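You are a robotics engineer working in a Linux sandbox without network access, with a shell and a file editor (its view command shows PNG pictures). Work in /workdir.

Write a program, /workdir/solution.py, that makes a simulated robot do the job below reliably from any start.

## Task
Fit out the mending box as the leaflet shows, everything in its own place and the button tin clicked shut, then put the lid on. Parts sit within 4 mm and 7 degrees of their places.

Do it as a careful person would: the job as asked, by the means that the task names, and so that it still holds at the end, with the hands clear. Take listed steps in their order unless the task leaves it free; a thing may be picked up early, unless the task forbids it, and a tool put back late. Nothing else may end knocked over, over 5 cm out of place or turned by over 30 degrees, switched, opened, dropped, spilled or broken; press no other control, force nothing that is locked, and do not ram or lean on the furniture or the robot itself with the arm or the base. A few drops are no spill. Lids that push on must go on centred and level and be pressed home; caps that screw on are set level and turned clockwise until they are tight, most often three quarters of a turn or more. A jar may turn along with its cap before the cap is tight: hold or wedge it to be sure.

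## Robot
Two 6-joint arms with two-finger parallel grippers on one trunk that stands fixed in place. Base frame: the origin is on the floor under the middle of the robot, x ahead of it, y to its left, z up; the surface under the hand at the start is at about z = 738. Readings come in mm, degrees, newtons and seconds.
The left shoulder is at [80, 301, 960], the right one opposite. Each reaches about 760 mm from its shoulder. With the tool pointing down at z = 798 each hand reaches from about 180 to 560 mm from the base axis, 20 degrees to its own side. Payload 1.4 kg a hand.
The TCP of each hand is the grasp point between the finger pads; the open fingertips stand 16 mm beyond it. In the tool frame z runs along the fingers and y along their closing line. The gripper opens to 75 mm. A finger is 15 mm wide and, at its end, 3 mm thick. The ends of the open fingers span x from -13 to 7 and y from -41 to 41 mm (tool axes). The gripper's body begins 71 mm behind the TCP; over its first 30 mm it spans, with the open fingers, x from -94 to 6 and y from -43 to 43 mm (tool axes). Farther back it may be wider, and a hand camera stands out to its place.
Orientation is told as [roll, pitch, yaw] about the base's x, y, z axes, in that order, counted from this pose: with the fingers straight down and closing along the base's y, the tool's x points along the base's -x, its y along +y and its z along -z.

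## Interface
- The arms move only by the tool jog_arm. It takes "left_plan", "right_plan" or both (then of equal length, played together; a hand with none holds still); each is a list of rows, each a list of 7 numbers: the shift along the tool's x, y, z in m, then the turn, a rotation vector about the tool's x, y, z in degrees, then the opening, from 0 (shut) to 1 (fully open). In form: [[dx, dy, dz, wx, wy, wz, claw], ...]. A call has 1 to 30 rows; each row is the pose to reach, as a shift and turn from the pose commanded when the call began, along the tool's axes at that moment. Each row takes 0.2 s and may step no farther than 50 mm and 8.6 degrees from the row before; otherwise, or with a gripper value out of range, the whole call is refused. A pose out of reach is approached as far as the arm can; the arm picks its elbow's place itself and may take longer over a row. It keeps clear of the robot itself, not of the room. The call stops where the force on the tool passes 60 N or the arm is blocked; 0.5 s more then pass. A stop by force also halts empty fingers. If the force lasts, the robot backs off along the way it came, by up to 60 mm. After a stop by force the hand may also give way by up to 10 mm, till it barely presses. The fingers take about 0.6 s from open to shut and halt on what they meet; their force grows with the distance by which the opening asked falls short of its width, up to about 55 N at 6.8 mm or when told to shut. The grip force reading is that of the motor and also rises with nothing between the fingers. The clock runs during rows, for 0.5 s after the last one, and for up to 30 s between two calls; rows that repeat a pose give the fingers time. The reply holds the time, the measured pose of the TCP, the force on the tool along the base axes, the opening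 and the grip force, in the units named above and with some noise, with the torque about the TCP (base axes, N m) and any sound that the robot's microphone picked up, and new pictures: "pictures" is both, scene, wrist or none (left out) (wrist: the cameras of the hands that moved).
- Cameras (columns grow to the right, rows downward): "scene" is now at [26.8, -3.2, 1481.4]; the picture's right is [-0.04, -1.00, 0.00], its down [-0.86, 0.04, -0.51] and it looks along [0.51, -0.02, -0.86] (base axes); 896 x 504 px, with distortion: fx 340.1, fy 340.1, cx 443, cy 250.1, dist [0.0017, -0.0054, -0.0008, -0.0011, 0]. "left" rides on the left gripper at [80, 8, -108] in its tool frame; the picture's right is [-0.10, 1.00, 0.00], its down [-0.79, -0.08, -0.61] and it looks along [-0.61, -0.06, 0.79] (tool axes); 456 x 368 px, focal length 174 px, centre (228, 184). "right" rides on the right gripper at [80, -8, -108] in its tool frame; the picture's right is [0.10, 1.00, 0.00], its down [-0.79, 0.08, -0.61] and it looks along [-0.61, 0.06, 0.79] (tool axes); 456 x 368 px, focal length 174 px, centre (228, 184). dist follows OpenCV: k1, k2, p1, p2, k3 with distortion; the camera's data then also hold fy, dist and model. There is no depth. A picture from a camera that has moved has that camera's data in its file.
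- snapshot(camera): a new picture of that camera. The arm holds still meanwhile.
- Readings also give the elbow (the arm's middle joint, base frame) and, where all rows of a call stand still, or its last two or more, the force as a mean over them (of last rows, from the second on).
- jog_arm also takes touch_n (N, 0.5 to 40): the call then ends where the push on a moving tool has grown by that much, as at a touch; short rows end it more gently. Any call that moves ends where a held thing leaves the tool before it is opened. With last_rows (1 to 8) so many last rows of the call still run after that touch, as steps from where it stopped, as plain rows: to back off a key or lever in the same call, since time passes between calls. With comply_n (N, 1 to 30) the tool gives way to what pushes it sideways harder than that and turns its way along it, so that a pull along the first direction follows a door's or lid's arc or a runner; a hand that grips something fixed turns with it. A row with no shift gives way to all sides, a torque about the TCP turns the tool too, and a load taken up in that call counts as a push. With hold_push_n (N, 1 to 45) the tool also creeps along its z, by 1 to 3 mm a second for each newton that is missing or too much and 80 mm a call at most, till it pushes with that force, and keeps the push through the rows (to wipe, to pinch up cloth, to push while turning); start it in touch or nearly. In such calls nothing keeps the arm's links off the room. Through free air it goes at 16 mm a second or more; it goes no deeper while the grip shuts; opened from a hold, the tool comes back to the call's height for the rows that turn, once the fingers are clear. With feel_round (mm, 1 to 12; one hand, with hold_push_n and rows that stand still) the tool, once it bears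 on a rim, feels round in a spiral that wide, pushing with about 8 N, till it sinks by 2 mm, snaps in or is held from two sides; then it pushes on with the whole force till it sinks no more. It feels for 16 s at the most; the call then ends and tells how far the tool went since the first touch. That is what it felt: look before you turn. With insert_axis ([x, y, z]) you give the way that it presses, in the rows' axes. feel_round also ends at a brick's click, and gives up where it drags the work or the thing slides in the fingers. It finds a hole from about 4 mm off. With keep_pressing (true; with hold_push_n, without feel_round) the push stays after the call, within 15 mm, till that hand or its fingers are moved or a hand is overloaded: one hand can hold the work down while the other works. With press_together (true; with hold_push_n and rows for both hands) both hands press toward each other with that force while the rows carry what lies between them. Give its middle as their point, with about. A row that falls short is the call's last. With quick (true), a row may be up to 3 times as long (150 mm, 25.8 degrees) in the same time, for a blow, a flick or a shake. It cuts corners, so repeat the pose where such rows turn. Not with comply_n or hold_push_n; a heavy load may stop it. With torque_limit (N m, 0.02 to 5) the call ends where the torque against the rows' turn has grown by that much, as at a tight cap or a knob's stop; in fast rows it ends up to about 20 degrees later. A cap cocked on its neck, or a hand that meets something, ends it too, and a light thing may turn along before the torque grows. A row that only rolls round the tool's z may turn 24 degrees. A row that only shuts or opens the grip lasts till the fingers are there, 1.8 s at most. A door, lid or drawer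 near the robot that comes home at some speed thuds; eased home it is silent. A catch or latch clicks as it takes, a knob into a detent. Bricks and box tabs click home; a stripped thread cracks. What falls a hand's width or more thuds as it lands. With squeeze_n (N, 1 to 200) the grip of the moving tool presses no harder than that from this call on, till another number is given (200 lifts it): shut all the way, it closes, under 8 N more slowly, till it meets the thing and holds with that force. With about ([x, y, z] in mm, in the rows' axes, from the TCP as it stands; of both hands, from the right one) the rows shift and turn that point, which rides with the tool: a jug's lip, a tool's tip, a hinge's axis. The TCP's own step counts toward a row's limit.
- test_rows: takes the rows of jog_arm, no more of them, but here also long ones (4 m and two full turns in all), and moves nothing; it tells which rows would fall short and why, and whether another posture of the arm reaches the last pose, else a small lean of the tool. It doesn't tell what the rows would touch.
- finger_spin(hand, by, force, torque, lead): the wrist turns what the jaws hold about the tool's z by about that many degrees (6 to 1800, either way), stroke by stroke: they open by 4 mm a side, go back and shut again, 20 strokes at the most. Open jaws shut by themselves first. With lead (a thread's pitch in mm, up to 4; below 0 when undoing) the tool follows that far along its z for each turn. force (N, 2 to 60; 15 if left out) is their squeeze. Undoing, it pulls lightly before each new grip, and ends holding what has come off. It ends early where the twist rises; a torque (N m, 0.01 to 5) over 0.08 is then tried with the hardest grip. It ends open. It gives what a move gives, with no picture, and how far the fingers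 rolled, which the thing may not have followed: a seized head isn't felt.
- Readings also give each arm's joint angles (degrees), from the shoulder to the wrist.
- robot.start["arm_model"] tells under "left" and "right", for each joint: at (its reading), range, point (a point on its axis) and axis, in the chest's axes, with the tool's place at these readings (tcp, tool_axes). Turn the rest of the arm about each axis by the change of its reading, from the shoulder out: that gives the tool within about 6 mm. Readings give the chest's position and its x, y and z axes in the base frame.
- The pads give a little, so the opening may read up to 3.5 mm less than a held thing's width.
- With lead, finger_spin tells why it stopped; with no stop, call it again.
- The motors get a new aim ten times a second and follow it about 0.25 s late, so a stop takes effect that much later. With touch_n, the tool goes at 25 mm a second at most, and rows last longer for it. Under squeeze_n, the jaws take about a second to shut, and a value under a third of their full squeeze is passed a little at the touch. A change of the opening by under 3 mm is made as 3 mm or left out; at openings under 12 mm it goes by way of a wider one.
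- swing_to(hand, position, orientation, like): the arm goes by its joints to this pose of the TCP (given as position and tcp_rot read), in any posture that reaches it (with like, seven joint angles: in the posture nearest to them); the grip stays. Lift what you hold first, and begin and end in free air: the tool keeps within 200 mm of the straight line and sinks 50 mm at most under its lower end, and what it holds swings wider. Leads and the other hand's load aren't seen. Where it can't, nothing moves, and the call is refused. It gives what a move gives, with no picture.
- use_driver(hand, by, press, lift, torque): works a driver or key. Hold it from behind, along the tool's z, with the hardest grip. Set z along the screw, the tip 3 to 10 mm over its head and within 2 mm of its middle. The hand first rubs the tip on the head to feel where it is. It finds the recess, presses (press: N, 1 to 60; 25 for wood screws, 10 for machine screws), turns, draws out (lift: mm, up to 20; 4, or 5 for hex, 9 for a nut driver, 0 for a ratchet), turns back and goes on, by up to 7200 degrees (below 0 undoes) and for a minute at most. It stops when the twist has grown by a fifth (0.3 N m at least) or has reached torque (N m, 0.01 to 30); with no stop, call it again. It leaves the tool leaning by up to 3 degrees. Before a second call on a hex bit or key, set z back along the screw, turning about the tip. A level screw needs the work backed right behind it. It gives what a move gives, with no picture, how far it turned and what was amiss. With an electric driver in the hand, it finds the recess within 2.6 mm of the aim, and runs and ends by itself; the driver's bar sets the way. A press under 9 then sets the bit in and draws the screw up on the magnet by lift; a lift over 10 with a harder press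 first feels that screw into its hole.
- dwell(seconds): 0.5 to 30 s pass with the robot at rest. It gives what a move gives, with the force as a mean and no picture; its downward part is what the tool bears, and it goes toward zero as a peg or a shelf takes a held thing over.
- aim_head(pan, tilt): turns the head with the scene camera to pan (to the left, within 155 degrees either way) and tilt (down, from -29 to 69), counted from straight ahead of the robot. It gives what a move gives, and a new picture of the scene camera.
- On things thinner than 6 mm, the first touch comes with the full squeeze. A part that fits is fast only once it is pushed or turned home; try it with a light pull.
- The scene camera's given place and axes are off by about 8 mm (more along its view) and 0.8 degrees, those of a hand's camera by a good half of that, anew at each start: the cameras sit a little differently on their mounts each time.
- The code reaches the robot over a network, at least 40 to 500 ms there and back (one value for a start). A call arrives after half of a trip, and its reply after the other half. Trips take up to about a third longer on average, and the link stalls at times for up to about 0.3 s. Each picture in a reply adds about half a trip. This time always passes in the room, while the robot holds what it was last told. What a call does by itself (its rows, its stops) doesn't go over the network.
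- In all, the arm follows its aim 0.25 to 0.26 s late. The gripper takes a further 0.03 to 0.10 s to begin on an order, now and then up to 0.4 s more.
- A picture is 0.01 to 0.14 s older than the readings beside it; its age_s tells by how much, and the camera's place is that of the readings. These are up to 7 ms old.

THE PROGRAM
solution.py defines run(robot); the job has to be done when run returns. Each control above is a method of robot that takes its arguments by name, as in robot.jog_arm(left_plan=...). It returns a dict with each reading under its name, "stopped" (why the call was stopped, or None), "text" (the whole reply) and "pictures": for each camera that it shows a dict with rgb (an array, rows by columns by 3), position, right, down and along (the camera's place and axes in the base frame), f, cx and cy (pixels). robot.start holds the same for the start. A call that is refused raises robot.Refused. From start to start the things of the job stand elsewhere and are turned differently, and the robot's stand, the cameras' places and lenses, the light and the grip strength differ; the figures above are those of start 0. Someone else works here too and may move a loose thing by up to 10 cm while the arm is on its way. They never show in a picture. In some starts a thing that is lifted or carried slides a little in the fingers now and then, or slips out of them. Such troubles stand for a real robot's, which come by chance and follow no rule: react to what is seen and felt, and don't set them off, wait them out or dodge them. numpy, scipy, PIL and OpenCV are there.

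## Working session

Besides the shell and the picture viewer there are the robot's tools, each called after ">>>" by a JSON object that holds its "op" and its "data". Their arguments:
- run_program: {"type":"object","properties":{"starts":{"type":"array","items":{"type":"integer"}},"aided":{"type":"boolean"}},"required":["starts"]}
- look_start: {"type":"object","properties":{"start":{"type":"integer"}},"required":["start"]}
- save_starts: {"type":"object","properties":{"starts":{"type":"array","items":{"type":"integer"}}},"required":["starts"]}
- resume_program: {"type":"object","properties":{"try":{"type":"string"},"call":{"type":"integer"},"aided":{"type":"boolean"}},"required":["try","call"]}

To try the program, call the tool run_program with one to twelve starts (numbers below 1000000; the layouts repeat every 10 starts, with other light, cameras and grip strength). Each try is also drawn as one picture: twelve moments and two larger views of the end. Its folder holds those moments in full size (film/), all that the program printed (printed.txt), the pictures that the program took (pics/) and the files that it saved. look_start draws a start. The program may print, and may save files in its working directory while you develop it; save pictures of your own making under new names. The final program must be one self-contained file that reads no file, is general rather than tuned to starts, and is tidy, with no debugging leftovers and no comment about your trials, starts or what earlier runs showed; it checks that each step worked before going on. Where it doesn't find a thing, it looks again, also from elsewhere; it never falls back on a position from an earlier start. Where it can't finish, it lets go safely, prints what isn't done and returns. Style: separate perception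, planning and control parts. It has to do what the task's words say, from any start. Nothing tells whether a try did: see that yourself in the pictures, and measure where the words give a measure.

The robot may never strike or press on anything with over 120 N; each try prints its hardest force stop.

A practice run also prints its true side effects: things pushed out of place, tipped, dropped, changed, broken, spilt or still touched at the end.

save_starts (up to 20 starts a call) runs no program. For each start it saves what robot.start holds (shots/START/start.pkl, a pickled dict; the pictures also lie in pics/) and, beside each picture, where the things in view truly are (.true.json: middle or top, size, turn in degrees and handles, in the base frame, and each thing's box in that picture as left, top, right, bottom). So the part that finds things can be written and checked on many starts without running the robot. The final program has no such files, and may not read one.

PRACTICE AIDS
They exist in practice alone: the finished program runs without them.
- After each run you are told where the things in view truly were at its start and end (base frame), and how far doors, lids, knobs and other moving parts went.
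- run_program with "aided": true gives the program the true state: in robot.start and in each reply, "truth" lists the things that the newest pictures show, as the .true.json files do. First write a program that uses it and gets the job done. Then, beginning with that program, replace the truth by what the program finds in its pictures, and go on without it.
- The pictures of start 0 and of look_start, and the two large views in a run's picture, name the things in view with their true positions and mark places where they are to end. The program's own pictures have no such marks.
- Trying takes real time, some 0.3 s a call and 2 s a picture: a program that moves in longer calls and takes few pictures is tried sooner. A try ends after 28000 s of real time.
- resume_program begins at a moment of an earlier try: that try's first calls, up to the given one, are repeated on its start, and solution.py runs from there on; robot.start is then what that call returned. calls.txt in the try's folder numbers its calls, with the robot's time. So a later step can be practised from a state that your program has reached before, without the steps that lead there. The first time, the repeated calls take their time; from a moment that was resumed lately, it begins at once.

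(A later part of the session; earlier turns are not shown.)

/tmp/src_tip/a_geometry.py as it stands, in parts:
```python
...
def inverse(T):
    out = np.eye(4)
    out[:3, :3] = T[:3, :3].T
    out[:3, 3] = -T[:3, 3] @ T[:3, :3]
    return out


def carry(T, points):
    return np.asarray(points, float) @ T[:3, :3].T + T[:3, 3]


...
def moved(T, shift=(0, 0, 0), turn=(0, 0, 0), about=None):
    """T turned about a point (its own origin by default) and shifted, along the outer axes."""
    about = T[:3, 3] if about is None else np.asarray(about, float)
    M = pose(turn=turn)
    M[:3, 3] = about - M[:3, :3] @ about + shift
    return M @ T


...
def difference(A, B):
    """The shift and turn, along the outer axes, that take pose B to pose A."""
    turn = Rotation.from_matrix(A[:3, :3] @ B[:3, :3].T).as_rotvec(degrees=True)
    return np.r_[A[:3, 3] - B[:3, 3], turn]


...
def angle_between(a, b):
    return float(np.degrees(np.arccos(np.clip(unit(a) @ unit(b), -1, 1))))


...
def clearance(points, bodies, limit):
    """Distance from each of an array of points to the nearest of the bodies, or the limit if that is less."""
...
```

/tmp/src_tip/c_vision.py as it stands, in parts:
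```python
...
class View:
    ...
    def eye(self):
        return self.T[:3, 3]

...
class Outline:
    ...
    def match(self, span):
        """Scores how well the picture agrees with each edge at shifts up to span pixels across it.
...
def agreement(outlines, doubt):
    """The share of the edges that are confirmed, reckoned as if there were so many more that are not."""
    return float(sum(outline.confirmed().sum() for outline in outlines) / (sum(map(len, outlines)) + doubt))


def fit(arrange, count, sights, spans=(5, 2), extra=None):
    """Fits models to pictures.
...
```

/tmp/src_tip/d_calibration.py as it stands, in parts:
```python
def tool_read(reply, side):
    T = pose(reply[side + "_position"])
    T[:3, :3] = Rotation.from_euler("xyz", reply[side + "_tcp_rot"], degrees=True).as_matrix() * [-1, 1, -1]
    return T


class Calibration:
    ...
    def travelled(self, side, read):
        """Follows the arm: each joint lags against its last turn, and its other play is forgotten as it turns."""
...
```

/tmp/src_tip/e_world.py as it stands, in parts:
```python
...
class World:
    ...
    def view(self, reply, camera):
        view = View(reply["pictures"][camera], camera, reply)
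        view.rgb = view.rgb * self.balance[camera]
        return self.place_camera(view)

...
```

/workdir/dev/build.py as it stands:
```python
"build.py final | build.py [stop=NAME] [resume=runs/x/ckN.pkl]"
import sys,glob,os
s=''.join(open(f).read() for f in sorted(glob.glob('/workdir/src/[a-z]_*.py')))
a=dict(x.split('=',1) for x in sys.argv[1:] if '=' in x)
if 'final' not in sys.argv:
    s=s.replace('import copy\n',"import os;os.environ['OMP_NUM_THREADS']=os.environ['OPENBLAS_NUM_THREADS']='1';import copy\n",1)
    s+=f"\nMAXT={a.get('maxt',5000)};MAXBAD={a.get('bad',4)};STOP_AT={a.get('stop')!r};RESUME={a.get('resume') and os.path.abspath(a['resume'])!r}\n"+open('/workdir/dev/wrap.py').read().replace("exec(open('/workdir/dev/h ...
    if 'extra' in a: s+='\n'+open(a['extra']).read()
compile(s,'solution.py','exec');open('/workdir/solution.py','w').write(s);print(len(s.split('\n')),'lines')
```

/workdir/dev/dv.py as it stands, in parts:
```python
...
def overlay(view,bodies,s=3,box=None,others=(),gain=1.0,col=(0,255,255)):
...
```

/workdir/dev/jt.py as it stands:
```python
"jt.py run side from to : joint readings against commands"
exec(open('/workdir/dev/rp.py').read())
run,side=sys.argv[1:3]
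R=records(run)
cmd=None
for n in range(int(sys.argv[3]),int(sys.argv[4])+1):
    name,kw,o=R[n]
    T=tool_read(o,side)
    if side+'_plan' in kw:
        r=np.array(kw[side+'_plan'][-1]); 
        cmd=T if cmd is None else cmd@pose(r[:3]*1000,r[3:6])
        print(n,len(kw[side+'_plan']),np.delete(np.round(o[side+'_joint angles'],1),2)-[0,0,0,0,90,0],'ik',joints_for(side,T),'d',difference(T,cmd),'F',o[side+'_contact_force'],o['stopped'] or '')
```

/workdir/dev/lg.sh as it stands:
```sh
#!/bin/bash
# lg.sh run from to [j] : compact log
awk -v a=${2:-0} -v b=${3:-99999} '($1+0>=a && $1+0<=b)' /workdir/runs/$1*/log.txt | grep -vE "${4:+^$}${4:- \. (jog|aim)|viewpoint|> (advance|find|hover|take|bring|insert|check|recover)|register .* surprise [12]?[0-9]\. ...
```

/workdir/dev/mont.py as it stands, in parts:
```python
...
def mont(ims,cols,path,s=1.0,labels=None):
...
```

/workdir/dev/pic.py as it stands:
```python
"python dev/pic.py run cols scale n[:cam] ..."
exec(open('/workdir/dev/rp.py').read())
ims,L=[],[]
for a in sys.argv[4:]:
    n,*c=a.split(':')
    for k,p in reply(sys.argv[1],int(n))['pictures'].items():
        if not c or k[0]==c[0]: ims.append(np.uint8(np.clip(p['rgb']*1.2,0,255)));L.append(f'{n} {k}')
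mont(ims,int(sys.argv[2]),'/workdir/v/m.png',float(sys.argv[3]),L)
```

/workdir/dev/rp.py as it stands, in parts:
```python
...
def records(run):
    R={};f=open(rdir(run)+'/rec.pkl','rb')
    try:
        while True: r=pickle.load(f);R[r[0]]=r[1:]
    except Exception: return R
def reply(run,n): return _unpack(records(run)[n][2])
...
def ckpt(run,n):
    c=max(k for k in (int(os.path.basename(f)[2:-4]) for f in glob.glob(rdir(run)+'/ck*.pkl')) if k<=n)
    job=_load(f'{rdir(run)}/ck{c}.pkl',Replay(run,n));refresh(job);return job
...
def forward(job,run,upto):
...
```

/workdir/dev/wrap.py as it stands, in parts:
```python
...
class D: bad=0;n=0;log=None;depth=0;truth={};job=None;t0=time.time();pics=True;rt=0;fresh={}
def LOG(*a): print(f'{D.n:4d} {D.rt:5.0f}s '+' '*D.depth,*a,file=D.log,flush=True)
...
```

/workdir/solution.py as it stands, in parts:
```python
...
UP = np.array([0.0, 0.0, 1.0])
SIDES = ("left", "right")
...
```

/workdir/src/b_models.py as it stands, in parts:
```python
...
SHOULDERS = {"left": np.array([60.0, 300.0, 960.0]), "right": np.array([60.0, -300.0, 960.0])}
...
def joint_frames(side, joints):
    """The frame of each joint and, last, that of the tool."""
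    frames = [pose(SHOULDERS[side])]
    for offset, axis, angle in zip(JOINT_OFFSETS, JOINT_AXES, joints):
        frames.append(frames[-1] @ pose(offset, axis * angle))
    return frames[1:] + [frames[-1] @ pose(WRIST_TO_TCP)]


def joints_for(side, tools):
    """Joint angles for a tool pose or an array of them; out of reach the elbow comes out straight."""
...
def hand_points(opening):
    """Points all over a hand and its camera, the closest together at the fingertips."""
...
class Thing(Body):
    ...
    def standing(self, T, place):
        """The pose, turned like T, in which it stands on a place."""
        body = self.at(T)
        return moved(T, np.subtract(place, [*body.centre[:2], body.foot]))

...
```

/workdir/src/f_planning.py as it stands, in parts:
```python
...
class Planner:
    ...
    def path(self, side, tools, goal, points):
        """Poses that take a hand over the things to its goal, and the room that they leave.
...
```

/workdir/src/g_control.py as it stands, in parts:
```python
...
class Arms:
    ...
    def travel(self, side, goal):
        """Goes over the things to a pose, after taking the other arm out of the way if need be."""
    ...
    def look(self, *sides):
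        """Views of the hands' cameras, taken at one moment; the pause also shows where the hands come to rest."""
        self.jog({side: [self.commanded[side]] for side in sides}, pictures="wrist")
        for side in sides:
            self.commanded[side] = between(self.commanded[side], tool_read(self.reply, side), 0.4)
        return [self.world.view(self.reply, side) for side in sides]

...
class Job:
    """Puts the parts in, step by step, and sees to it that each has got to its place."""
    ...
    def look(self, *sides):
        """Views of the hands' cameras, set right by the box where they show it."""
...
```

View /workdir/v/m.png

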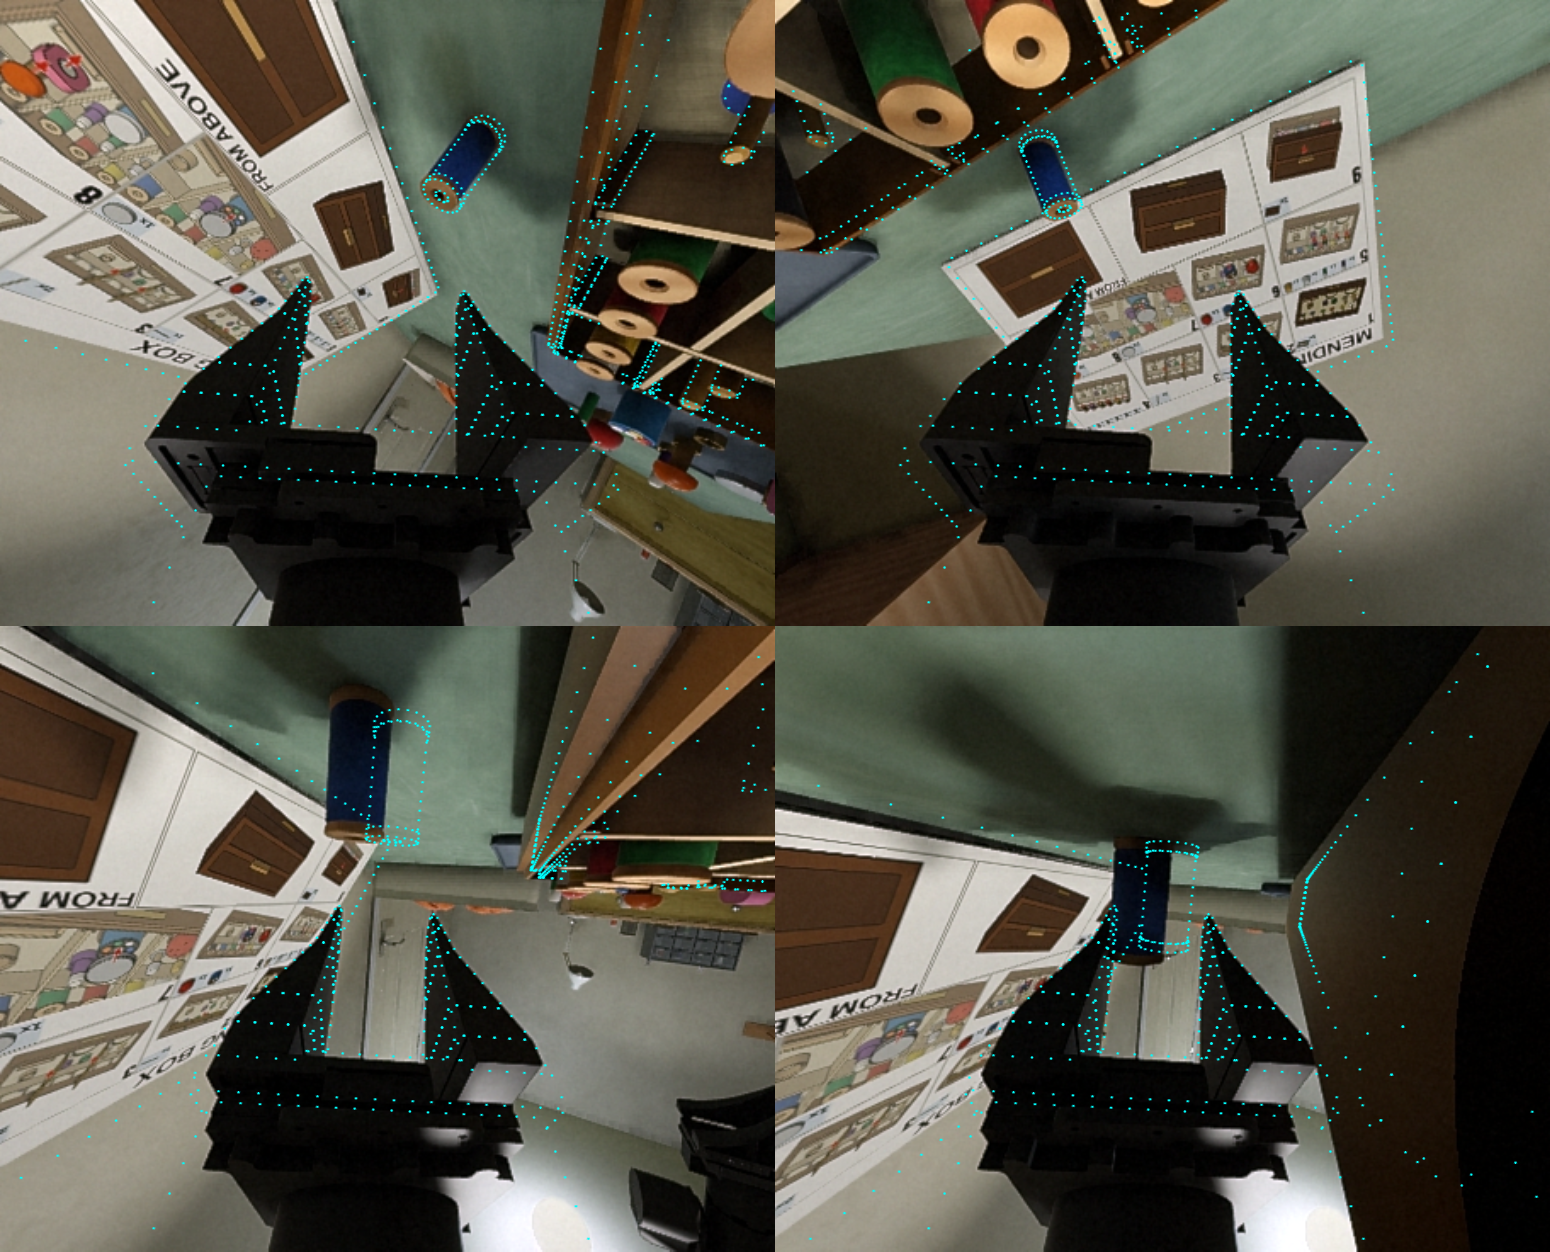

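```bash
cd /workdir && cat > /tmp/t1.py <<'E'
exec(open('/workdir/dev/rp.py').read())
run='028_start12'
job=ckpt(run,424);w=job.world;D.log=open('/dev/null','w')
V=forward(job,run,445)
p=[p for p in w.parts if p.name=='blue reel'][0]
p.T=p.standing(np.eye(4),(682.5,-19,w.table))
v=V[435][0];T0=v.T.copy();res=[]
print({k:x for k,x in v.reply['pictures']['right'].items() if k!='rgb'})
B=[w.box,p]+[q for q in w.parts if q.seated]
rng=np.random.default_rng(0)
for i in range(40):
    G=moved(T0,turn=UP*rng.uniform(0,3),about=SHOULDERS['right']);G=moved(G,rng.normal(0,3,3),rng.normal(0,1,3))
    def arr(x): v.T=moved(G,x[:3]*10,x[3:]*3)
    o=fit(arr,6,lambda:[(v,b,B+v.hands) for b in B],(8,6,4,2))[2]
    res.append((agreement(o,10),v.T.copy()))
res.sort(key=lambda r:-r[0])
for a,T in res[:4]:
    tool=T@inverse(w.calibration.mounts['right']);t0=T0@inverse(w.calibration.mounts['right'])
    print(round(a,2),difference(T,T0),joints_for('right',tool)-joints_for('right',t0))
v.T=res[0][1]
mont([overlay(v,B,2,others=v.hands,gain=1.4)],1,'/workdir/v/m.png',1)
E
python /tmp/t1.py
```

```text
{'position': array([ 623.9, -141.3,  810.7]), 'right': array([-0.9,  0.5, -0.1]), 'down': array([-0.1, -0.1,  1. ]), 'along': array([0.5, 0.9, 0.1]), 'f': 174.2, 'cx': 228.0, 'cy': 184.0, 'age_s': 0.025}
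0.56 [-0.4 22.4 -3.6  0.3  0.2  1.9] [ 2.   3.6 -6.3  2.7 -0.1  0.4]
0.56 [-0.7 22.3 -3.6  0.2  0.2  1.9] [ 2.   3.4 -6.   2.5 -0.   0.5]
0.54 [-3.3 20.7 -3.   0.1  0.1  1.3] [ 2.   1.6 -2.4  0.5  0.5  0.7]
0.54 [-3.2 20.8 -3.1  0.1  0.1  1.3] [ 2.   1.7 -2.6  0.6  0.5  0.7]
```

View /workdir/v/m.png

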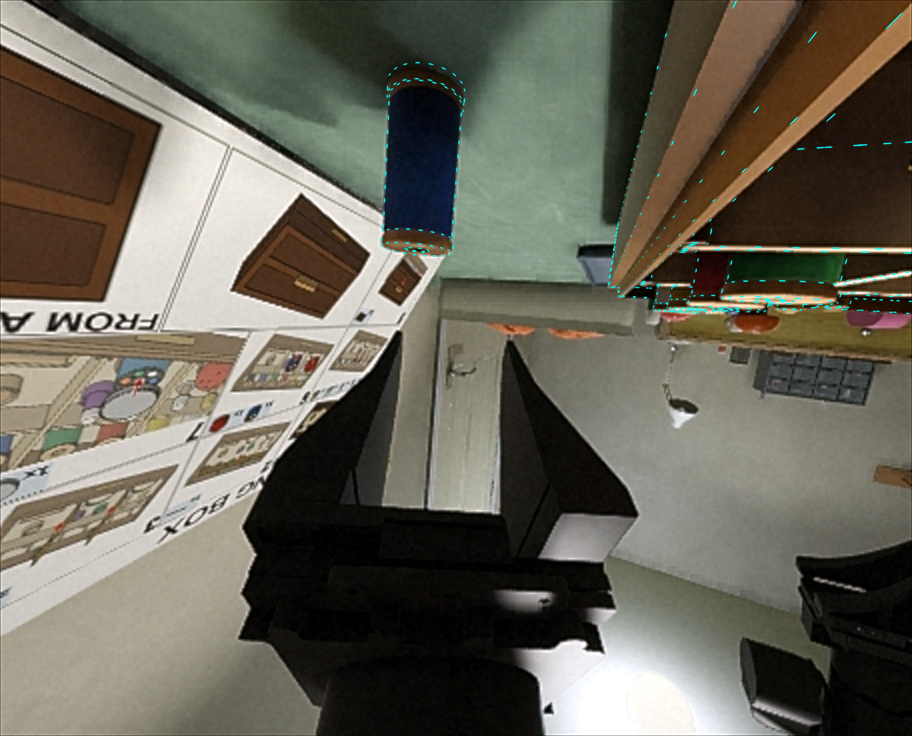

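```bash
cd /workdir && X="path|register|search_for" W=120 dev/lg.sh 028_start12 446 556 | grep "blue\|MISH\|lower" | head -40; python dev/jt.py 028_start12 right 409 420 | sed 's/  */ /g; s/ik \[[^]]*\]//' | cut -c1-170; python dev/jt.py 028_start12 left 400 420 | sed 's/  */ /g; s/ik \[[^]]*\]//' | cut -c1-170 | tail -3
```

```text
455 review blue reel True [679.6 -17.7 764.6] tilt 0 cert 0.65 terr [1.6 0.3 0.6]
458 review blue reel True [680.5 -23.3 765] tilt 0 cert 0.45 terr [2.5 -5.3 1]
460 review blue reel True [680.8 -18.3 765] tilt 0 cert 0.47 terr [2.8 -0.3 1]
460 pick blue reel cost 12.0 right [675 -27 793] tilt 61 width 24 stations 1
462 review blue reel True [681.9 -21.2 765.1] tilt 0 cert 0.10 terr [3.9 -3.2 1.1]
469 lower 0.7
470 review blue reel False None
470 MISHAP take it is no longer where it was
470 ATTEMPT blue reel 4.0 real 1162 cpu 160
474 review blue reel True [679.7 -17.9 764.6] tilt 0 cert 0.46 terr [1.7 0.1 0.6]
477 review blue reel True [680 -17.2 764.7] tilt 0 cert 0.57 terr [2 0.8 0.7]
479 review blue reel True [679.1 -17.6 764.1] tilt 0 cert 0.54 terr [1.1 0.4 0.1]
486 pick blue reel cost 12.2 right [675 -24 790] tilt 62 width 24 stations 1
490 review blue reel True [679.8 -17.8 764.3] tilt 0 cert 0.13 terr [1.8 0.2 0.3]
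498 lower -0.8
499 review blue reel False None
499 MISHAP take it is no longer where it was
499 ATTEMPT blue reel 5.0 real 1212 cpu 168
510 review blue reel True [682.2 -25.8 765] tilt 0 cert 0.43 terr [5.2 -8.8 1]
513 review blue reel True [680.4 -28.8 765.7] tilt 0 cert 0.40 terr [3.4 -11.8 1.7]
515 review blue reel True [680.5 -28.8 765.7] tilt 0 cert 0.18 terr [3.5 -11.8 1.7]
537 review blue reel True [679.1 -18 764.5] tilt 0 cert 0.46 terr [2.1 -1 0.5]
540 review blue reel True [678.4 -17.8 764.3] tilt 0 cert 0.55 terr [1.4 -0.8 0.3]
542 review blue reel True [677.7 -16.4 763.9] tilt 0 cert 0.53 terr [0.7 0.6 -0.1]
542 pick blue reel cost 12.4 right [674 -23 789] tilt 62 width 24 stations 1
545 review blue reel True [678.3 -17.5 763.9] tilt 0 cert 0.16 terr [1.3 -0.5 -0.1]
554 lower -1.7
555 review blue reel False None
555 MISHAP take it is no longer where it was
555 ATTEMPT blue reel 6.0 real 1317 cpu 179
555 END ['blue reel', 'green needle case', 'purple needle case', 'gold thimble', 'silver thimble', 'button tin', 'pin cu
409 1 [ 27.3 20.5 116.7 -10.7 -0.7 42.3]  d [0. 0. 0. 0. 0. 0.] F [-0.2, -0.1, 0.0] 
410 24 [18. 14.3 93.9 59. -1.4 48.9]  d [-2. -2.9 1.7 -0.1 -0.1 0.1] F [-1.4, -0.7, -0.8] 
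411 14 [ 18.2 58.6 62.6 6.7 -18.1 49.5]  d [-1.2 -2.7 1.6 -0.2 0.2 0. ] F [-2.6, -0.8, 1.4] 
412 1 [ 18.2 58.5 62.6 6.7 -18.1 49.5]  d [-1.2 -2.7 1.7 -0.2 0.2 0. ] F [-0.9, -0.5, 1.3] 
415 21 [ 17.3 79.2 27.1 22.6 -35. -24.9]  d [-0.2 0.3 0.9 -0. -0.1 0.1] F [-2.3, -1.9, 0.6] 
416 1 [ 17.3 79.3 27. 22.7 -35. -24.9]  d [-0.3 0.2 0.6 -0. -0. 0.2] F [0.0, -0.2, 0.6] 
417 14 [ 21.8 55.8 63.2 17. -26.8 -75.8]  d [-1. 0.8 -0.7 0.4 0.1 0.1] F [2.2, 0.6, 0.1] 
418 1 [ 21.8 55.7 63.4 17. -26.8 -75.8]  d [-1.6 0.5 -0.5 0.5 0.3 0.2] F [2.3, 0.2, -0.9] 
419 11 [ 22.6 61.5 48.2 22.5 -13.1 -38.2]  d [-0.2 0.2 2.4 -0. -0.4 0.5] F [-3.6, -1.0, -0.8] 
420 1 [ 22.6 61.5 48.1 22.5 -13.1 -38.3]  d [ 0.2 0.4 3.2 0.1 -0.5 0.5] F [-2.2, -0.6, 0.5] 
409 1 [ 21.8 37. 100.1 -8.8 13.8 13.8]  d [-0.6 -1.1 -1. -0. 0.1 -0. ] F [-0.8, 0.5, 0.0] 
413 20 [ 21.4 2.1 103.4 66.5 0.8 13. ]  d [ 1.2 0.5 -0.8 0.5 -0.4 -0.1] F [1.5, -0.6, 1.7] 
414 7 [ -0.6 2.5 103. 66.7 0.4 7.2]  d [ 1.9 1.4 0.6 0.1 -0.3 -0.1] F [0.1, -0.4, 0.5] 
```

```bash
cd /workdir && cat > /tmp/t1.py <<'E'
exec(open('/workdir/dev/rp.py').read())
run='028_start12'
job=ckpt(run,409);w=job.world;D.log=open('/dev/null','w')
p=[p for p in w.parts if p.name=='blue reel'][0]
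B=[w.box,p]+[q for q in w.parts if q.seated]
for n in range(410,556):
    o=reply(run,n)
    for c in SIDES: w.calibration.travelled(c,tool_read(o,c))
    for c in o['pictures']:
        if c=='scene': continue
        t=[t for t in o['truth'] if 'blue' in t['name']]
        if not t: continue
        p.T=p.standing(np.eye(4),(*t[0]['centre'][:2],w.table))
        v=w.view(o,c);T0=v.T.copy();res=[]
        for a in np.arange(-1,2.6,.5):
            G=moved(T0,turn=UP*a,about=SHOULDERS[c])
            def arr(x): v.T=moved(G,x[:3]*4,x[3:]*1)
            ol=fit(arr,6,lambda:[(v,b,B+v.hands) for b in B],(6,4,2))[2]
            res.append((agreement(ol,10),v.T.copy()))
        a,T=max(res,key=lambda r:r[0])
        print(n,c[0],round(a,2),joints_for(c,tool_read(o,c)).round(),difference(T,T0))
E
python /tmp/t1.py | sed 's/  */ /g'
```

```text
412 r 0.72 [ 18. 59. 63. 7. -18. 49.] [ 2.1 -1.5 3.1 0.5 1. 0.3]
416 r 0.54 [ 17. 79. 27. 23. -35. -25.] [-3.7 22.3 -3. 0.2 -0. 1.3]
418 r 0.69 [ 22. 56. 63. 17. -27. -76.] [-2. -1.8 -1.4 0.2 -0.3 -0.6]
420 r 0.71 [ 23. 62. 48. 23. -13. -38.] [-2.2 -0. -3. 0.5 -0.2 -0.6]
422 r 0.76 [29. 59. 65. 1. 27. 46.] [ 1.3 -2.1 0.8 0.2 0.3 0.2]
424 r 0.56 [ 17. 78. 31. 19. -35. -24.] [-4.1 18.6 -2.9 0.2 -0. 0.8]
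426 r 0.7 [ 25. 55. 63. 18. -20. -83.] [-1.7 -2.1 -2.1 0.3 -0.2 -0.5]
428 r 0.72 [ 28. 57. 62. 14. -15. -83.] [-0.3 -2.1 -2.6 0.5 0. -0.2]
430 r 0.74 [ 28. 65. 46. 21. 3. -40.] [ 0. 1. -3.2 0.5 0.1 0.1]
433 r 0.75 [33. 64. 43. 26. 27. 54.] [0.9 2.1 1.6 0. 0.9 0.2]
435 r 0.54 [ 17. 79. 28. 21. -36. -24.] [-3.2 21.1 -3.4 0.2 0.1 1.3]
445 r 0.41 [ 17. 85. 27. 16. -36. -24.] [-1.4 23.8 -0. -0.3 0.7 1.8]
450 l 0.78 [-28. 68. 39. 21. -13. -56.] [-0.7 -0.6 2.1 -0. 1.3 -0.6]
455 r 0.7 [ 25. 62. 50. 22. -12. -65.] [-1.4 -1.5 -3.2 0.5 -0.1 -0.3]
458 r 0.71 [30. 63. 42. 38. 36. 61.] [ 0.3 3.7 2. -0.3 1.3 0.6]
460 r 0.77 [23. 61. 51. 17. -1. 25.] [ 1.8 1.7 3.4 -0.3 1.2 -0.3]
462 r 0.58 [ 17. 78. 30. 21. -35. -25.] [-3.9 19.8 -3.4 0.3 -0. 0.9]
470 r 0.44 [ 17. 83. 29. 17. -36. -25.] [-1.7 22.2 0.1 -0.4 0.8 1.4]
472 r 0.71 [ 18. 57. 59. 20. -33. -68.] [-4.1 -1.1 -2. 0.2 -0.4 -1. ]
474 r 0.76 [ 25. 60. 52. 24. -4. -44.] [-1.2 -0.5 -2.7 0.4 -0.1 -0.4]
477 r 0.65 [25. 59. 56. 19. 24. 80.] [ 3.2 -2. 1.8 0.2 1.2 -0. ]
479 r 0.7 [26. 61. 48. 30. 16. 78.] [ 2.1 -1.6 0.6 0.1 0.8 0. ]
490 r 0.56 [ 18. 77. 33. 18. -35. -24.] [-4.1 19. -1.9 0.3 -0.2 1. ]
499 r 0.45 [ 18. 81. 35. 12. -35. -24.] [-1.1 18.4 0.6 -0.3 0.5 1.2]
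505 l 0.83 [-25. 58. 63. 1. -10. -64.] [ 0. -0.8 -0.9 0. 0.8 -0.4]
510 r 0.69 [26. 68. 42. 20. 11. 21.] [-0. 5. -0.8 0.7 0.7 1.5]
513 r 0.7 [ 11. 71. 32. 52. -54. -111.] [-1.4 15.8 -1. 0. -0.4 1. ]
515 r 0.74 [ 19. 56. 65. 17. -35. -94.] [-2.7 -1.5 0.2 0. -0.5 -0.7]
525 l 0.0 [ 12. 62. 41. 59. -17. -75.] [ 0.3 -9.1 0. -0. -0. -1. ]
527 l 0.0 [ -4. 25. 106. 35. -25. -70.] [-1.7 -5.9 0. 0. 0. -1. ]
529 l 0.7 [ -4. 41. 82. 22. -13. -24.] [ 3.4 -4.5 -3.5 -0.2 0.1 0.1]
531 l 0.83 [17. 29. 95. 36. 5. -5.] [-3.1 0.5 1.8 -0.1 0.3 0.3]
535 r 0.77 [ 25. 44. 82. 13. -19. -41.] [ 0.8 -0.9 -0.4 0.2 -0. 0. ]
537 r 0.66 [ 20. 63. 52. 10. -22. -36.] [-2.1 1.6 -2.2 0.5 -0.3 -0.5]
540 r 0.73 [ 16. 53. 79. -12. -7. 66.] [ 2.2 -3.4 2.2 0.7 0.7 0.9]
542 r 0.61 [31. 52. 69. 12. 40. 92.] [ 3.2 -1.1 3.1 0.3 1.2 0.1]
545 r 0.58 [ 18. 76. 34. 18. -35. -24.] [-4.1 16.8 -2.7 0.2 -0.1 0.4]
555 r 0.41 [ 18. 81. 36. 11. -35. -24.] [-0.9 16.6 0.1 -0.1 0.7 1. ]
```

```bash
cd /workdir && cat > dev/te.py <<'E'
"te.py batch : large errors of reviews, with joints"
exec(open('/workdir/dev/rp.py').read())
import re
for d in sorted(glob.glob(f'/workdir/runs/{sys.argv[1]}_*')):
    run=os.path.basename(d);R=records(run);seen=set()
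    for l in open(d+'/log.txt'):
        m=re.match(r'\s*(\d+) .* review (.*reel) True .* terr \[([^\]]*)\] ',l)
        if not m: continue
        n=int(m[1]);e=np.array(m[3].split(),float);o=R[n][2]
        if n in seen or not o['pictures']: continue
        seen.add(n);c=list(o['pictures'])[0]
        if c=='scene': continue
        q=joints_for(c,tool_read(o,c))
        if q[2]<float(sys.argv[2]): print(run[-2:],n,m[2][:5],c[0],q.round(),e)
E
python dev/te.py 028 41 | sed 's/  */ /g; s/\. / /g'
```

```text
10 182 black l [10 75 30 25 -5 -2.] [ 4.5 -0.9 2.5]
10 376 black l [10 72 36 20 -5 -2.] [3 2.8 3.7]
10 386 black l [10 76 40 12 -5 -2.] [1.6 2.4 4 ]
11 350 black l [ 7 86 19 8 4 -0.] [-0.2 -3 1.3]
11 359 black l [ 6 88 26 -0 4 -0.] [ 2.4 -2.2 3.5]
12 202 black l [ 4 76 29 26 -20 -20.] [4.9 2.6 3.9]
12 210 black l [ 5 78 34 19 -20 -20.] [2.4 3.6 4.3]
12 270 red r l [ 1 69 35 30 -8 11.] [4.6 1.5 1.3]
12 272 red r l [10 78 29 17 27 15.] [3.1 1.4 3.2]
12 280 red r l [10 81 33 9 27 15.] [3.5 1.4 3.3]
12 345 white l [ 4 78 18 85 -8 -83.] [3.1 3.1 2.6]
12 352 white l [ 4 74 33 71 -8 -83.] [1.6 2.7 1.6]
12 435 blue r [ 17 79 28 21 -36 -24.] [ 3 -2.5 0.7]
12 462 blue r [ 17 78 30 21 -35 -25.] [ 3.9 -3.2 1.1]
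12 490 blue r [ 18 77 33 18 -35 -24.] [1.8 0.2 0.3]
12 513 blue r [ 11 71 32 52 -54 -111.] [ 3.4 -11.8 1.7]
12 545 blue r [ 18 76 34 18 -35 -24.] [ 1.3 -0.5 -0.1]
13 169 black l [-1 70 32 35 17 31.] [ 0.9 4.3 -0.8]
13 171 black l [ 4 78 30 12 5 1.] [1.4 3.4 0.4]
13 179 black l [ 4 82 30 6 5 1.] [2.2 3.2 1.3]
13 247 red r l [ 2 72 29 44 16 18.] [2.2 0.9 0.3]
13 256 red r l [ 3 73 37 34 16 18.] [1.2 1.6 0.6]
14 215 black l [ 36 71 26 73 -14 111.] [2.5 3.1 6.8]
14 225 black l [ 36 70 39 61 -14 111.] [7.2 5.5 1.6]
15 248 yello r [ 46 63 41 49 -7 -16.] [ 1.2 -1.1 -0.2]
15 362 black l [-8 81 26 6 -0 0.] [ 2.2 0.5 -0.3]
15 371 black l [-8 86 28 -0 -0 0.] [ 3.7 0.1 -0.4]
15 399 black r [53 67 32 53 7 10.] [ 1.7 1.1 -0.2]
18 271 red r l [11 80 28 9 -4 -0.] [1.4 2.3 2.5]
18 280 red r l [11 83 32 1 -4 -0.] [ 2.4 2.6 -1.9]
18 309 black l [-0 73 26 37 -7 4.] [0.3 2.3 0.1]
18 311 black l [ 5 72 33 31 3 5.] [1.3 0.9 0.6]
18 320 black l [ 4 74 39 22 3 4.] [1.2 1.7 0.6]
18 385 blue l [-4 66 38 46 2 5.] [ 0.6 0.3 -1.6]
```

```bash
cd /workdir && ls runs/028_start12/film/; cat > /tmp/t1.py <<'E'
exec(open('/workdir/dev/rp.py').read())
R=records('028_start12')
for n in (0,430,435,555): print(n,{k:np.round(v,4).tolist() for k,v in R[n][2].items() if k.startswith(('chest','right_j','right_el','right_pos'))})
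print(R[434][2]['text'][-420:])
E
python /tmp/t1.py
```

```text
00_0s.png
01_53s.png
02_88s.png
03_136s.png
04_230s.png
05_326s.png
06_451s.png
07_619s.png
08_852s.png
09_1001s.png
10_1100s.png
11_1176s.png
0 {'right_position': [270.2, -34.4, 966.9], 'right_joint angles': [46.2, 21.2, 0.0, 82.3, 76.5, 89.8, 46.0], 'right_elbow': [139.9, -216.9, 1206.0], 'chest position': [-0.0, 0.1, 960.0], 'chest axes': [[1.0, 0.0002, 0.0], [-0.0002, 1.0, 0.0], [0.0, 0.0, 1.0]]}
430 {'right_position': [666.6, -23.0, 857.6], 'right_joint angles': [27.8, 65.0, 0.0, 45.9, 20.6, 93.4, -39.9], 'right_elbow': [288.9, -178.8, 1072.0], 'chest position': [-0.0, 0.1, 960.0], 'chest axes': [[1.0, 0.0, 0.0], [0.0, 1.0, 0.0], [0.0, 0.0, 1.0]]}
435 {'right_position': [684.7, -21.7, 825.1], 'right_joint angles': [17.1, 79.1, 0.0, 28.6, 20.5, 54.5, -24.2], 'right_elbow': [327.1, -218.1, 1009.8], 'chest position': [-0.0, 0.1, 960.0], 'chest axes': [[1.0, 0.0, 0.0], [0.0, 1.0, 0.0], [0.0, 0.0, 1.0]]}
555 {'right_position': [680.8, -19.2, 776.8], 'right_joint angles': [17.6, 81.1, 0.0, 35.7, 10.8, 55.3, -24.0], 'right_elbow': [328.0, -215.1, 1001.0], 'chest position': [-0.0, 0.1, 960.0], 'chest axes': [[1.0, 0.0, 0.0], [0.0, 1.0, 0.0], [0.0, 0.0, 1.0]]}
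9.9, 58.8]
right_contact_force: [2.1, 0.4, -0.8]
right_torque: [0.04, -0.01, 0.02]
right_grip_width: 43.5
right_grasp_force: 0.2
right_joint angles: [17.2, 79.1, 0.0, 28.5, 20.5, 54.5, -24.2]
right_elbow: [327.1, -218.1, 1009.8]
right joints allow a turn about the tool's z of: [10.0, -90.0]
chest position: [-0.0, 0.1, 960.0]
chest axes: [[1.0, 0.0, 0.0], [0.0, 1.0, 0.0], [0.0, 0.0, 1.0]]
head pan, tilt: [-15.0, 56.1]
```

```bash
cd /workdir && cat /tmp/x2.py; tail -22 dev/wrap.py; ls runs/028_start12/*.pkl | tr '\n' ' '; sed -n 1,110p src/a_geometry.py | grep -A1 "^def "
```

```text
_fo=Job.fit_out
def _exp(s):
    s.world.furniture=s.world.furniture[:2];p={p.name:p for p in s.world.parts}[PART];p.failures=0
    while not p.seated: s.attempt(p)
    raise KeyboardInterrupt
Job.fit_out=_exp
PART='black reel'
    if os.path.exists('/workdir/STOP') or os.path.exists('STOP') or (STOP_AT or '#') in part.name or D.bad>=MAXBAD: raise KeyboardInterrupt
exec(open('/workdir/dev/hooks.py').read())
_run=run
def _load(path,robot):
    D.n,job,D.truth,D.fresh=_U(open(path,'rb')).load();job.arms.robot=robot;return job
def run(robot):
    D.log=open('log.txt','w');init=Job.__init__
    def keep(s,r):
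        if RESUME: s.__dict__.update(_load(RESUME,r).__dict__);s.arms.reply=r.start;Job.get_bearings=lambda s:None;refresh(s)
        else: init(s,r)
        D.job=s
    Job.__init__=keep
    Job.finish=(lambda f:lambda s:(f(s) if sum(not p.seated for p in s.world.parts)<8 else None))(Job.finish)
    try: _run(Rec(robot))
    except KeyboardInterrupt: print('stopped')
    except Exception: traceback.print_exc(file=D.log);print(traceback.format_exc()[-500:])
    LOG('END',[p.name for p in D.job.world.parts if not p.seated],f'real {time.time()-D.t0:.0f} cpu {time.process_time():.0f}')
def refresh(job):
    "take new models into a checkpoint"
    for p,q in zip(job.world.parts,sum(leaflet_steps(job.world.box.scale),[])):
        p.__dict__.update({k:v for k,v in q.__dict__.items() if k not in('T','certainty','seated','failures','last_seen','letdowns','origin') or not hasattr(p,k)})
    job.planner.grips={}
runs/028_start12/ck159.pkl runs/028_start12/ck198.pkl runs/028_start12/ck234.pkl runs/028_start12/ck268.pkl runs/028_start12/ck303.pkl runs/028_start12/ck338.pkl runs/028_start12/ck366.pkl runs/028_start12/ck409.pkl runs/028_start12/ck416.pkl runs/028_start12/ck424.pkl runs/028_start12/ck445.pkl runs/028_start12/ck45.pkl runs/028_start12/ck470.pkl runs/028_start12/ck499.pkl runs/028_start12/ck555.pkl runs/028_start12/ck95.pkl runs/028_start12/rec.pkl def unit(v):
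    v = np.asarray(v, float)
--
def length(v):
    return float(np.linalg.norm(v))
--
def pose(shift=(0, 0, 0), turn=(0, 0, 0)):
    """The pose with this origin, turned by this rotation vector."""
--
def spin(angle):
    return pose(turn=(0, 0, angle))
--
def inverse(T):
    out = np.eye(4)
--
def carry(T, points):
    return np.asarray(points, float) @ T[:3, :3].T + T[:3, 3]
--
def carry_all(poses, points):
    """The points as carried by each of an array of poses."""
--
def moved(T, shift=(0, 0, 0), turn=(0, 0, 0), about=None):
    """T turned about a point (its own origin by default) and shifted, along the outer axes."""
--
def raised(T, height):
    return moved(T, UP * height)
--
def difference(A, B):
    """The shift and turn, along the outer axes, that take pose B to pose A."""
--
def between(A, B, share):
    step = difference(B, A) * share
--
def heading(v):
    return float(np.degrees(np.arctan2(v[1], v[0])))
--
def angle_between(a, b):
    return float(np.degrees(np.arccos(np.clip(unit(a) @ unit(b), -1, 1))))
--
def ring(count):
    angles = np.arange(count) * 2 * np.pi / count
```

```bash
cd /workdir && cat > /tmp/x3.py <<'E'
def _exp(s):
    w,a=s.world,s.arms;c=w.calibration
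    for side,sets in (('right',((17,-45,140),(28,-20,140),(45,40,140))),('left',((-12,45,140),(-40,-40,140)))):
      for q1,q5,pitch in sets:
        for q3 in (70,50,44,38,32,26,20):
            O=[]
            for q2 in range(40,90,1):
                T=joint_frames(side,(q1,q2,q3,pitch-q2-q3,q5,0))[-2]
                if T[2,3]<985: break
            for q6 in range(-110,111,10):
                T=joint_frames(side,(q1,q2,q3,pitch-q2-q3,q5,q6))[-1];C=T@c.mounts[side];P=carry(T,hand_points(75))
                if P[:,2].min()>w.table+85 and clearance(P,w.furniture,30).min()>20:
                    O.append((angle_between(carry(inverse(C),w.box.centre),(0,-.4,1)),T))
            if not O: continue
            ang,T=min(O,key=lambda o:o[0])
            try: a.travel(side,T)
            except Mishap: continue
            v,=a.look(side);T0=v.T.copy();res=[]
            for t in np.arange(-2.5,2.6,.5):
                G=moved(T0,turn=UP*t,about=SHOULDERS[side])
                def arr(x): v.T=moved(G,x[:3]*5,x[3:]*1.5)
                ol=fit(arr,6,lambda:[(v,w.box,v.hands)],(6,4,2))[2]
                res.append((agreement(ol,10),v.T.copy()))
            g,T=max(res,key=lambda r:r[0])
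            LOG('SWEEP',side[0],round(ang),round(g,2),joints_for(side,tool_read(a.reply,side)).round(),difference(T,T0),a.reply[side+'_contact_force'])
    raise KeyboardInterrupt
Job.fit_out=_exp
E
python dev/build.py resume=runs/028_start12/ck45.pkl extra=/tmp/x3.py
```

```text
2644 lines
```

>>> {"op": "resume_program", "data": {"try": "028_start12", "call": 45, "aided": true}}

```text
start 12: the program ran to its end; ended at 301 s after 74 calls; force stops 0; side effects: none; picture: runs/029_start12/film.png
truly, at the start (base frame, mm): mending box middle [531.0, 27.0, 767.0], turned -94.0 degrees; long divider middle [498.0, -239.0, 765.0], turned 0.0 degrees; short divider middle [449.0, -188.0, 765.0], turned 0.0 degrees; short divider middle [546.0, -213.0, 765.0], turned 0.0 degrees; mending box lid middle [498.0, -347.0, 776.0], turned 0.0 degrees; white thread reel middle [583.0, 304.0, 757.0], turned -4.0 degrees; yellow thread reel middle [389.0, 242.0, 770.0], turned -129.0 degrees; red thread reel middle [764.0, 350.0, 764.0], turned -32.0 degrees; green thread reel middle [541.0, 368.0, 770.0], turned -14.0 degrees; blue thread reel middle [682.0, -19.0, 764.0], turned -172.0 degrees; black thread reel middle [735.0, 399.0, 764.0], turned 99.0 degrees; gold thimble middle [322.0, 273.0, 748.0], turned -51.0 degrees; silver thimble middle [400.0, 384.0, 753.0], turned -49.0 degrees; green needle case middle [585.0, 363.0, 775.0], turned -43.0 degrees; purple needle case middle [485.0, 436.0, 775.0], turned -91.0 degrees; pin cushion middle [555.0, 434.0, 771.0], turned -91.0 degrees
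truly, at the end (base frame, mm): mending box middle [530.0, 27.0, 767.0], turned -94.0 degrees; long divider middle [498.0, -239.0, 765.0], turned 0.0 degrees; short divider middle [449.0, -188.0, 765.0], turned 0.0 degrees; short divider middle [546.0, -213.0, 765.0], turned 0.0 degrees; mending box lid middle [498.0, -347.0, 776.0], turned 0.0 degrees; white thread reel middle [583.0, 304.0, 757.0], turned -4.0 degrees; red thread reel middle [764.0, 350.0, 764.0], turned -32.0 degrees; green thread reel middle [541.0, 368.0, 770.0], turned -14.0 degrees; blue thread reel middle [682.0, -19.0, 764.0], turned -172.0 degrees; black thread reel middle [735.0, 399.0, 764.0], turned 99.0 degrees; silver thimble middle [400.0, 384.0, 753.0], turned -49.0 degrees; green needle case middle [585.0, 363.0, 775.0], turned -43.0 degrees; purple needle case middle [485.0, 436.0, 775.0], turned -91.0 degrees; pin cushion middle [555.0, 434.0, 771.0], turned -91.0 degrees; button tin middle [539.0, 296.0, 767.0], turned 139.0 degrees; tape measure middle [421.0, 303.0, 769.0], turned 85.0 degrees
stopped
```

```bash
cd /workdir && grep SWEEP runs/029*/log.txt | sed -E 's/ +/ /g; s/\. / /g; s/[0-9]+s SWEEP//'
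```

```text
 49  r 12 0.89 [ 18 55 67 20 -43 1.] [-0.5 -1.5 0.9 0.1 -0.2 -0.5] [-0.4, -0.6, 0.7]
 51  r 21 0.91 [ 18 66 44 31 -43 10.] [-1 2.3 0.5 0 -0 -0 ] [-1.7, -0.4, -0.6]
 53  r 23 0.9 [ 18 70 37 35 -43 10.] [-1.1 7.9 -0.4 0.1 0.1 0.8] [-2.5, -0.6, 0.1]
 55  r 25 0.9 [ 18 75 27 40 -43 10.] [-2.5 16.1 -2 -0 0.3 1.5] [-1.8, -1.0, 0.2]
 57  r 26 0.88 [ 18 80 21 45 -43 10.] [-1.5 19.5 -1.8 0.2 0.4 2.1] [-1.3, 0.0, -0.1]
 59  r 27 0.89 [ 18 81 19 47 -43 10.] [-2.1 19.7 -2.2 0.1 0.5 2 ] [0.4, -0.5, -0.1]
 61  r 28 0.88 [ 18 83 17 48 -43 10.] [-1.8 19.7 -2.6 0.1 0.4 2.1] [0.3, 0.0, -1.1]
 63  r 34 0.83 [ 28 56 65 21 -18 79.] [ 1.7 -1.1 0.9 -0.1 -0.2 -0.6] [0.6, 1.0, 0.6]
 65  r 42 0.83 [ 28 67 42 33 -18 79.] [-1.3 3.9 0.7 -0.1 -0.1 0.1] [-1.1, -1.6, -0.2]
 67  r 42 0.83 [ 28 71 34 37 -18 70.] [-3.2 9.1 -1 -0.1 0.1 0.6] [0.7, 0.3, 0.1]
 69  r 43 0.86 [ 29 75 26 41 -18 70.] [-6.3 16.4 -0.8 -0.1 0.2 1.5] [1.4, -0.5, 0.6]
 71  r 45 0.77 [ 28 80 21 46 -18 69.] [-7.4 18.5 -0.8 -0.1 0 2 ] [-0.8, -0.5, -0.2]
 73  r 46 0.78 [ 28 81 20 47 -18 69.] [-7.1 18.7 -1.1 -0.1 0.1 2 ] [-0.7, -0.3, 0.1]
 75  r 46 0.77 [ 29 82 17 48 -17 70.] [-7 18.8 -2.1 -0.2 0.2 1.9] [0.8, 0.1, 0.1]
 77  r 9 0.88 [45 55 67 20 42 29.] [ 2 -1.6 0.9 0.1 -0 -0.2] [0.4, -1.0, -0.3]
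 79  r 18 0.85 [45 66 44 31 42 18.] [ 0.2 -1.8 0.4 0.1 -0 -0.1] [-0.8, -1.5, -0.9]
 81  r 21 0.78 [45 70 37 35 41 8.] [ 0 1.2 -0.1 0 0.4 0.4] [0.1, -0.3, 0.6]
 83  r 22 0.79 [45 74 28 39 42 8.] [-2.6 8.2 -0.7 0 0.4 1.2] [-0.4, -0.6, 0.7]
 85  r 24 0.74 [45 80 22 45 42 8.] [-5.4 13.4 -1.5 0.1 0.3 1.9] [-0.1, -0.2, 0.2]
 87  r 25 0.78 [45 82 17 48 41 8.] [ 0.7 8.5 -1.2 -0 0.3 0.7] [-0.4, -1.1, -0.1]
 89  r 26 0.77 [45 84 14 49 42 8.] [ 6 5.6 0.6 0.1 0.1 -0.2] [0.3, -0.6, -0.2]
 93  l 20 0.89 [-12 52 72 15 44 -14.] [ 0.3 0 -0.1 -0 -0 0.1] [-0.1, 0.3, 1.0]
 95  l 31 0.93 [-12 61 53 24 44 -13.] [ 0.3 -0.3 -0.6 -0 0.1 0.1] [-1.9, 1.1, 0.2]
 97  l 34 0.93 [-12 64 48 27 44 -13.] [ 0.4 -0.4 -0.7 -0.1 0.2 0 ] [-1.9, 0.5, -0.3]
 99  l 36 0.93 [-12 67 41 30 45 -13.] [ 0.1 -0.4 -1.6 -0 0.3 0.1] [1.0, -0.1, 0.3]
 101  l 38 0.93 [-12 70 37 33 45 -13.] [ 0.1 -0.5 -1.5 -0.1 0.3 0.1] [-1.6, 0.7, 0.3]
 103  l 39 0.91 [-12 72 32 35 45 -13.] [ 0.2 -0.8 -2.2 -0.1 0.3 0 ] [-2.2, 0.6, -0.6]
 105  l 40 0.89 [-12 73 30 36 45 -13.] [-0.2 -0.7 -1.8 -0.1 0.2 -0 ] [-2.3, 0.2, 0.4]
 107  l 19 0.87 [-40 52 71 17 -40 -33.] [-1 -0.5 -1.6 0.2 0.1 -0.2] [0.1, 0.5, 0.0]
 109  l 31 0.91 [-41 62 52 26 -40 -24.] [-0.3 0 -1 -0 -0 -0.2] [-1.9, 1.8, 0.2]
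 111  l 34 0.9 [-40 65 46 29 -41 -14.] [-0 -0.2 -0.6 0 0.2 -0.1] [-1.1, 0.5, 0.3]
 113  l 37 0.91 [-40 67 41 31 -41 -14.] [-0.2 -0.2 -0.6 -0 0 -0.2] [-0.9, 0.8, 0.4]
 115  l 39 0.9 [-40 71 34 35 -41 -14.] [-0.3 -0.1 -1.2 0.2 0.3 -0.1] [-0.7, 1.5, 0.2]
 117  l 40 0.91 [-40 73 31 37 -41 -13.] [-0.5 0.1 -1.2 0.1 0.2 -0.2] [0.9, -0.5, 0.2]
 119  l 41 0.88 [-40 76 24 40 -41 -13.] [-0.6 0.1 -1.2 0.1 0.3 -0.2] [0.0, 1.4, -0.7]
```

```bash
cd /workdir && X="path|register|lower" W=130 dev/lg.sh 028_start14 268 284 | head -20; X="path|register|lower" W=130 dev/lg.sh 028_start14 430 500 | grep -i "red\|MISH" | head -30;  python dev/pic.py 028_start14 4 0.9 271 272 273 274 275 276 283 284
```

```text
268 search_for RedRee:0 GolThi:46 SilThi:13!273
270 search_for RedRee:0 SilThi:13!273
273 search_for RedRee:0 SilThi:22
273 pick red reel cost 16.0 left [391 676 809] tilt 45 width 27 stations 1
275 review red reel True [389.2 686.8 782] tilt 2 cert 0.13 terr [2.2 2.8 6]
284 review red reel False None
284 MISHAP take it is no longer where it was
284 ATTEMPT green reel 0 real 959 cpu 144
431 search_for RedRee:26 SilThi:22
433 review red reel True [390.9 688.5 777.8] tilt 0 cert 0.18 terr [3.9 4.5 1.8]
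435 review red reel False None
442 search_for RedRee:0 SilThi:22
442 search_for RedRee:0 SilThi:22
444 search_for RedRee:0 SilThi:22
446 search_for RedRee:0 SilThi:22
448 search_for RedRee:0 SilThi:22
450 search_for RedRee:0 SilThi:22
453 search_for RedRee:0 SilThi:22
455 search_for RedRee:0 SilThi:22
457 search_for RedRee:0 SilThi:22
459 search_for RedRee:0 SilThi:22
461 search_for RedRee:0 SilThi:25!540
463 search_for RedRee:0
466 search_for RedRee:0
470 search_for RedRee:0
474 search_for RedRee:0
476 search_for RedRee:0
482 search_for RedRee:0
485 search_for RedRee:0
487 search_for RedRee:0
489 search_for RedRee:0
495 search_for RedRee:0
495 search_for RedRee:0
495 MISHAP find it was not found
495 ATTEMPT red reel 2.0 real 1413 cpu 196
497 search_for RedRee:0
```

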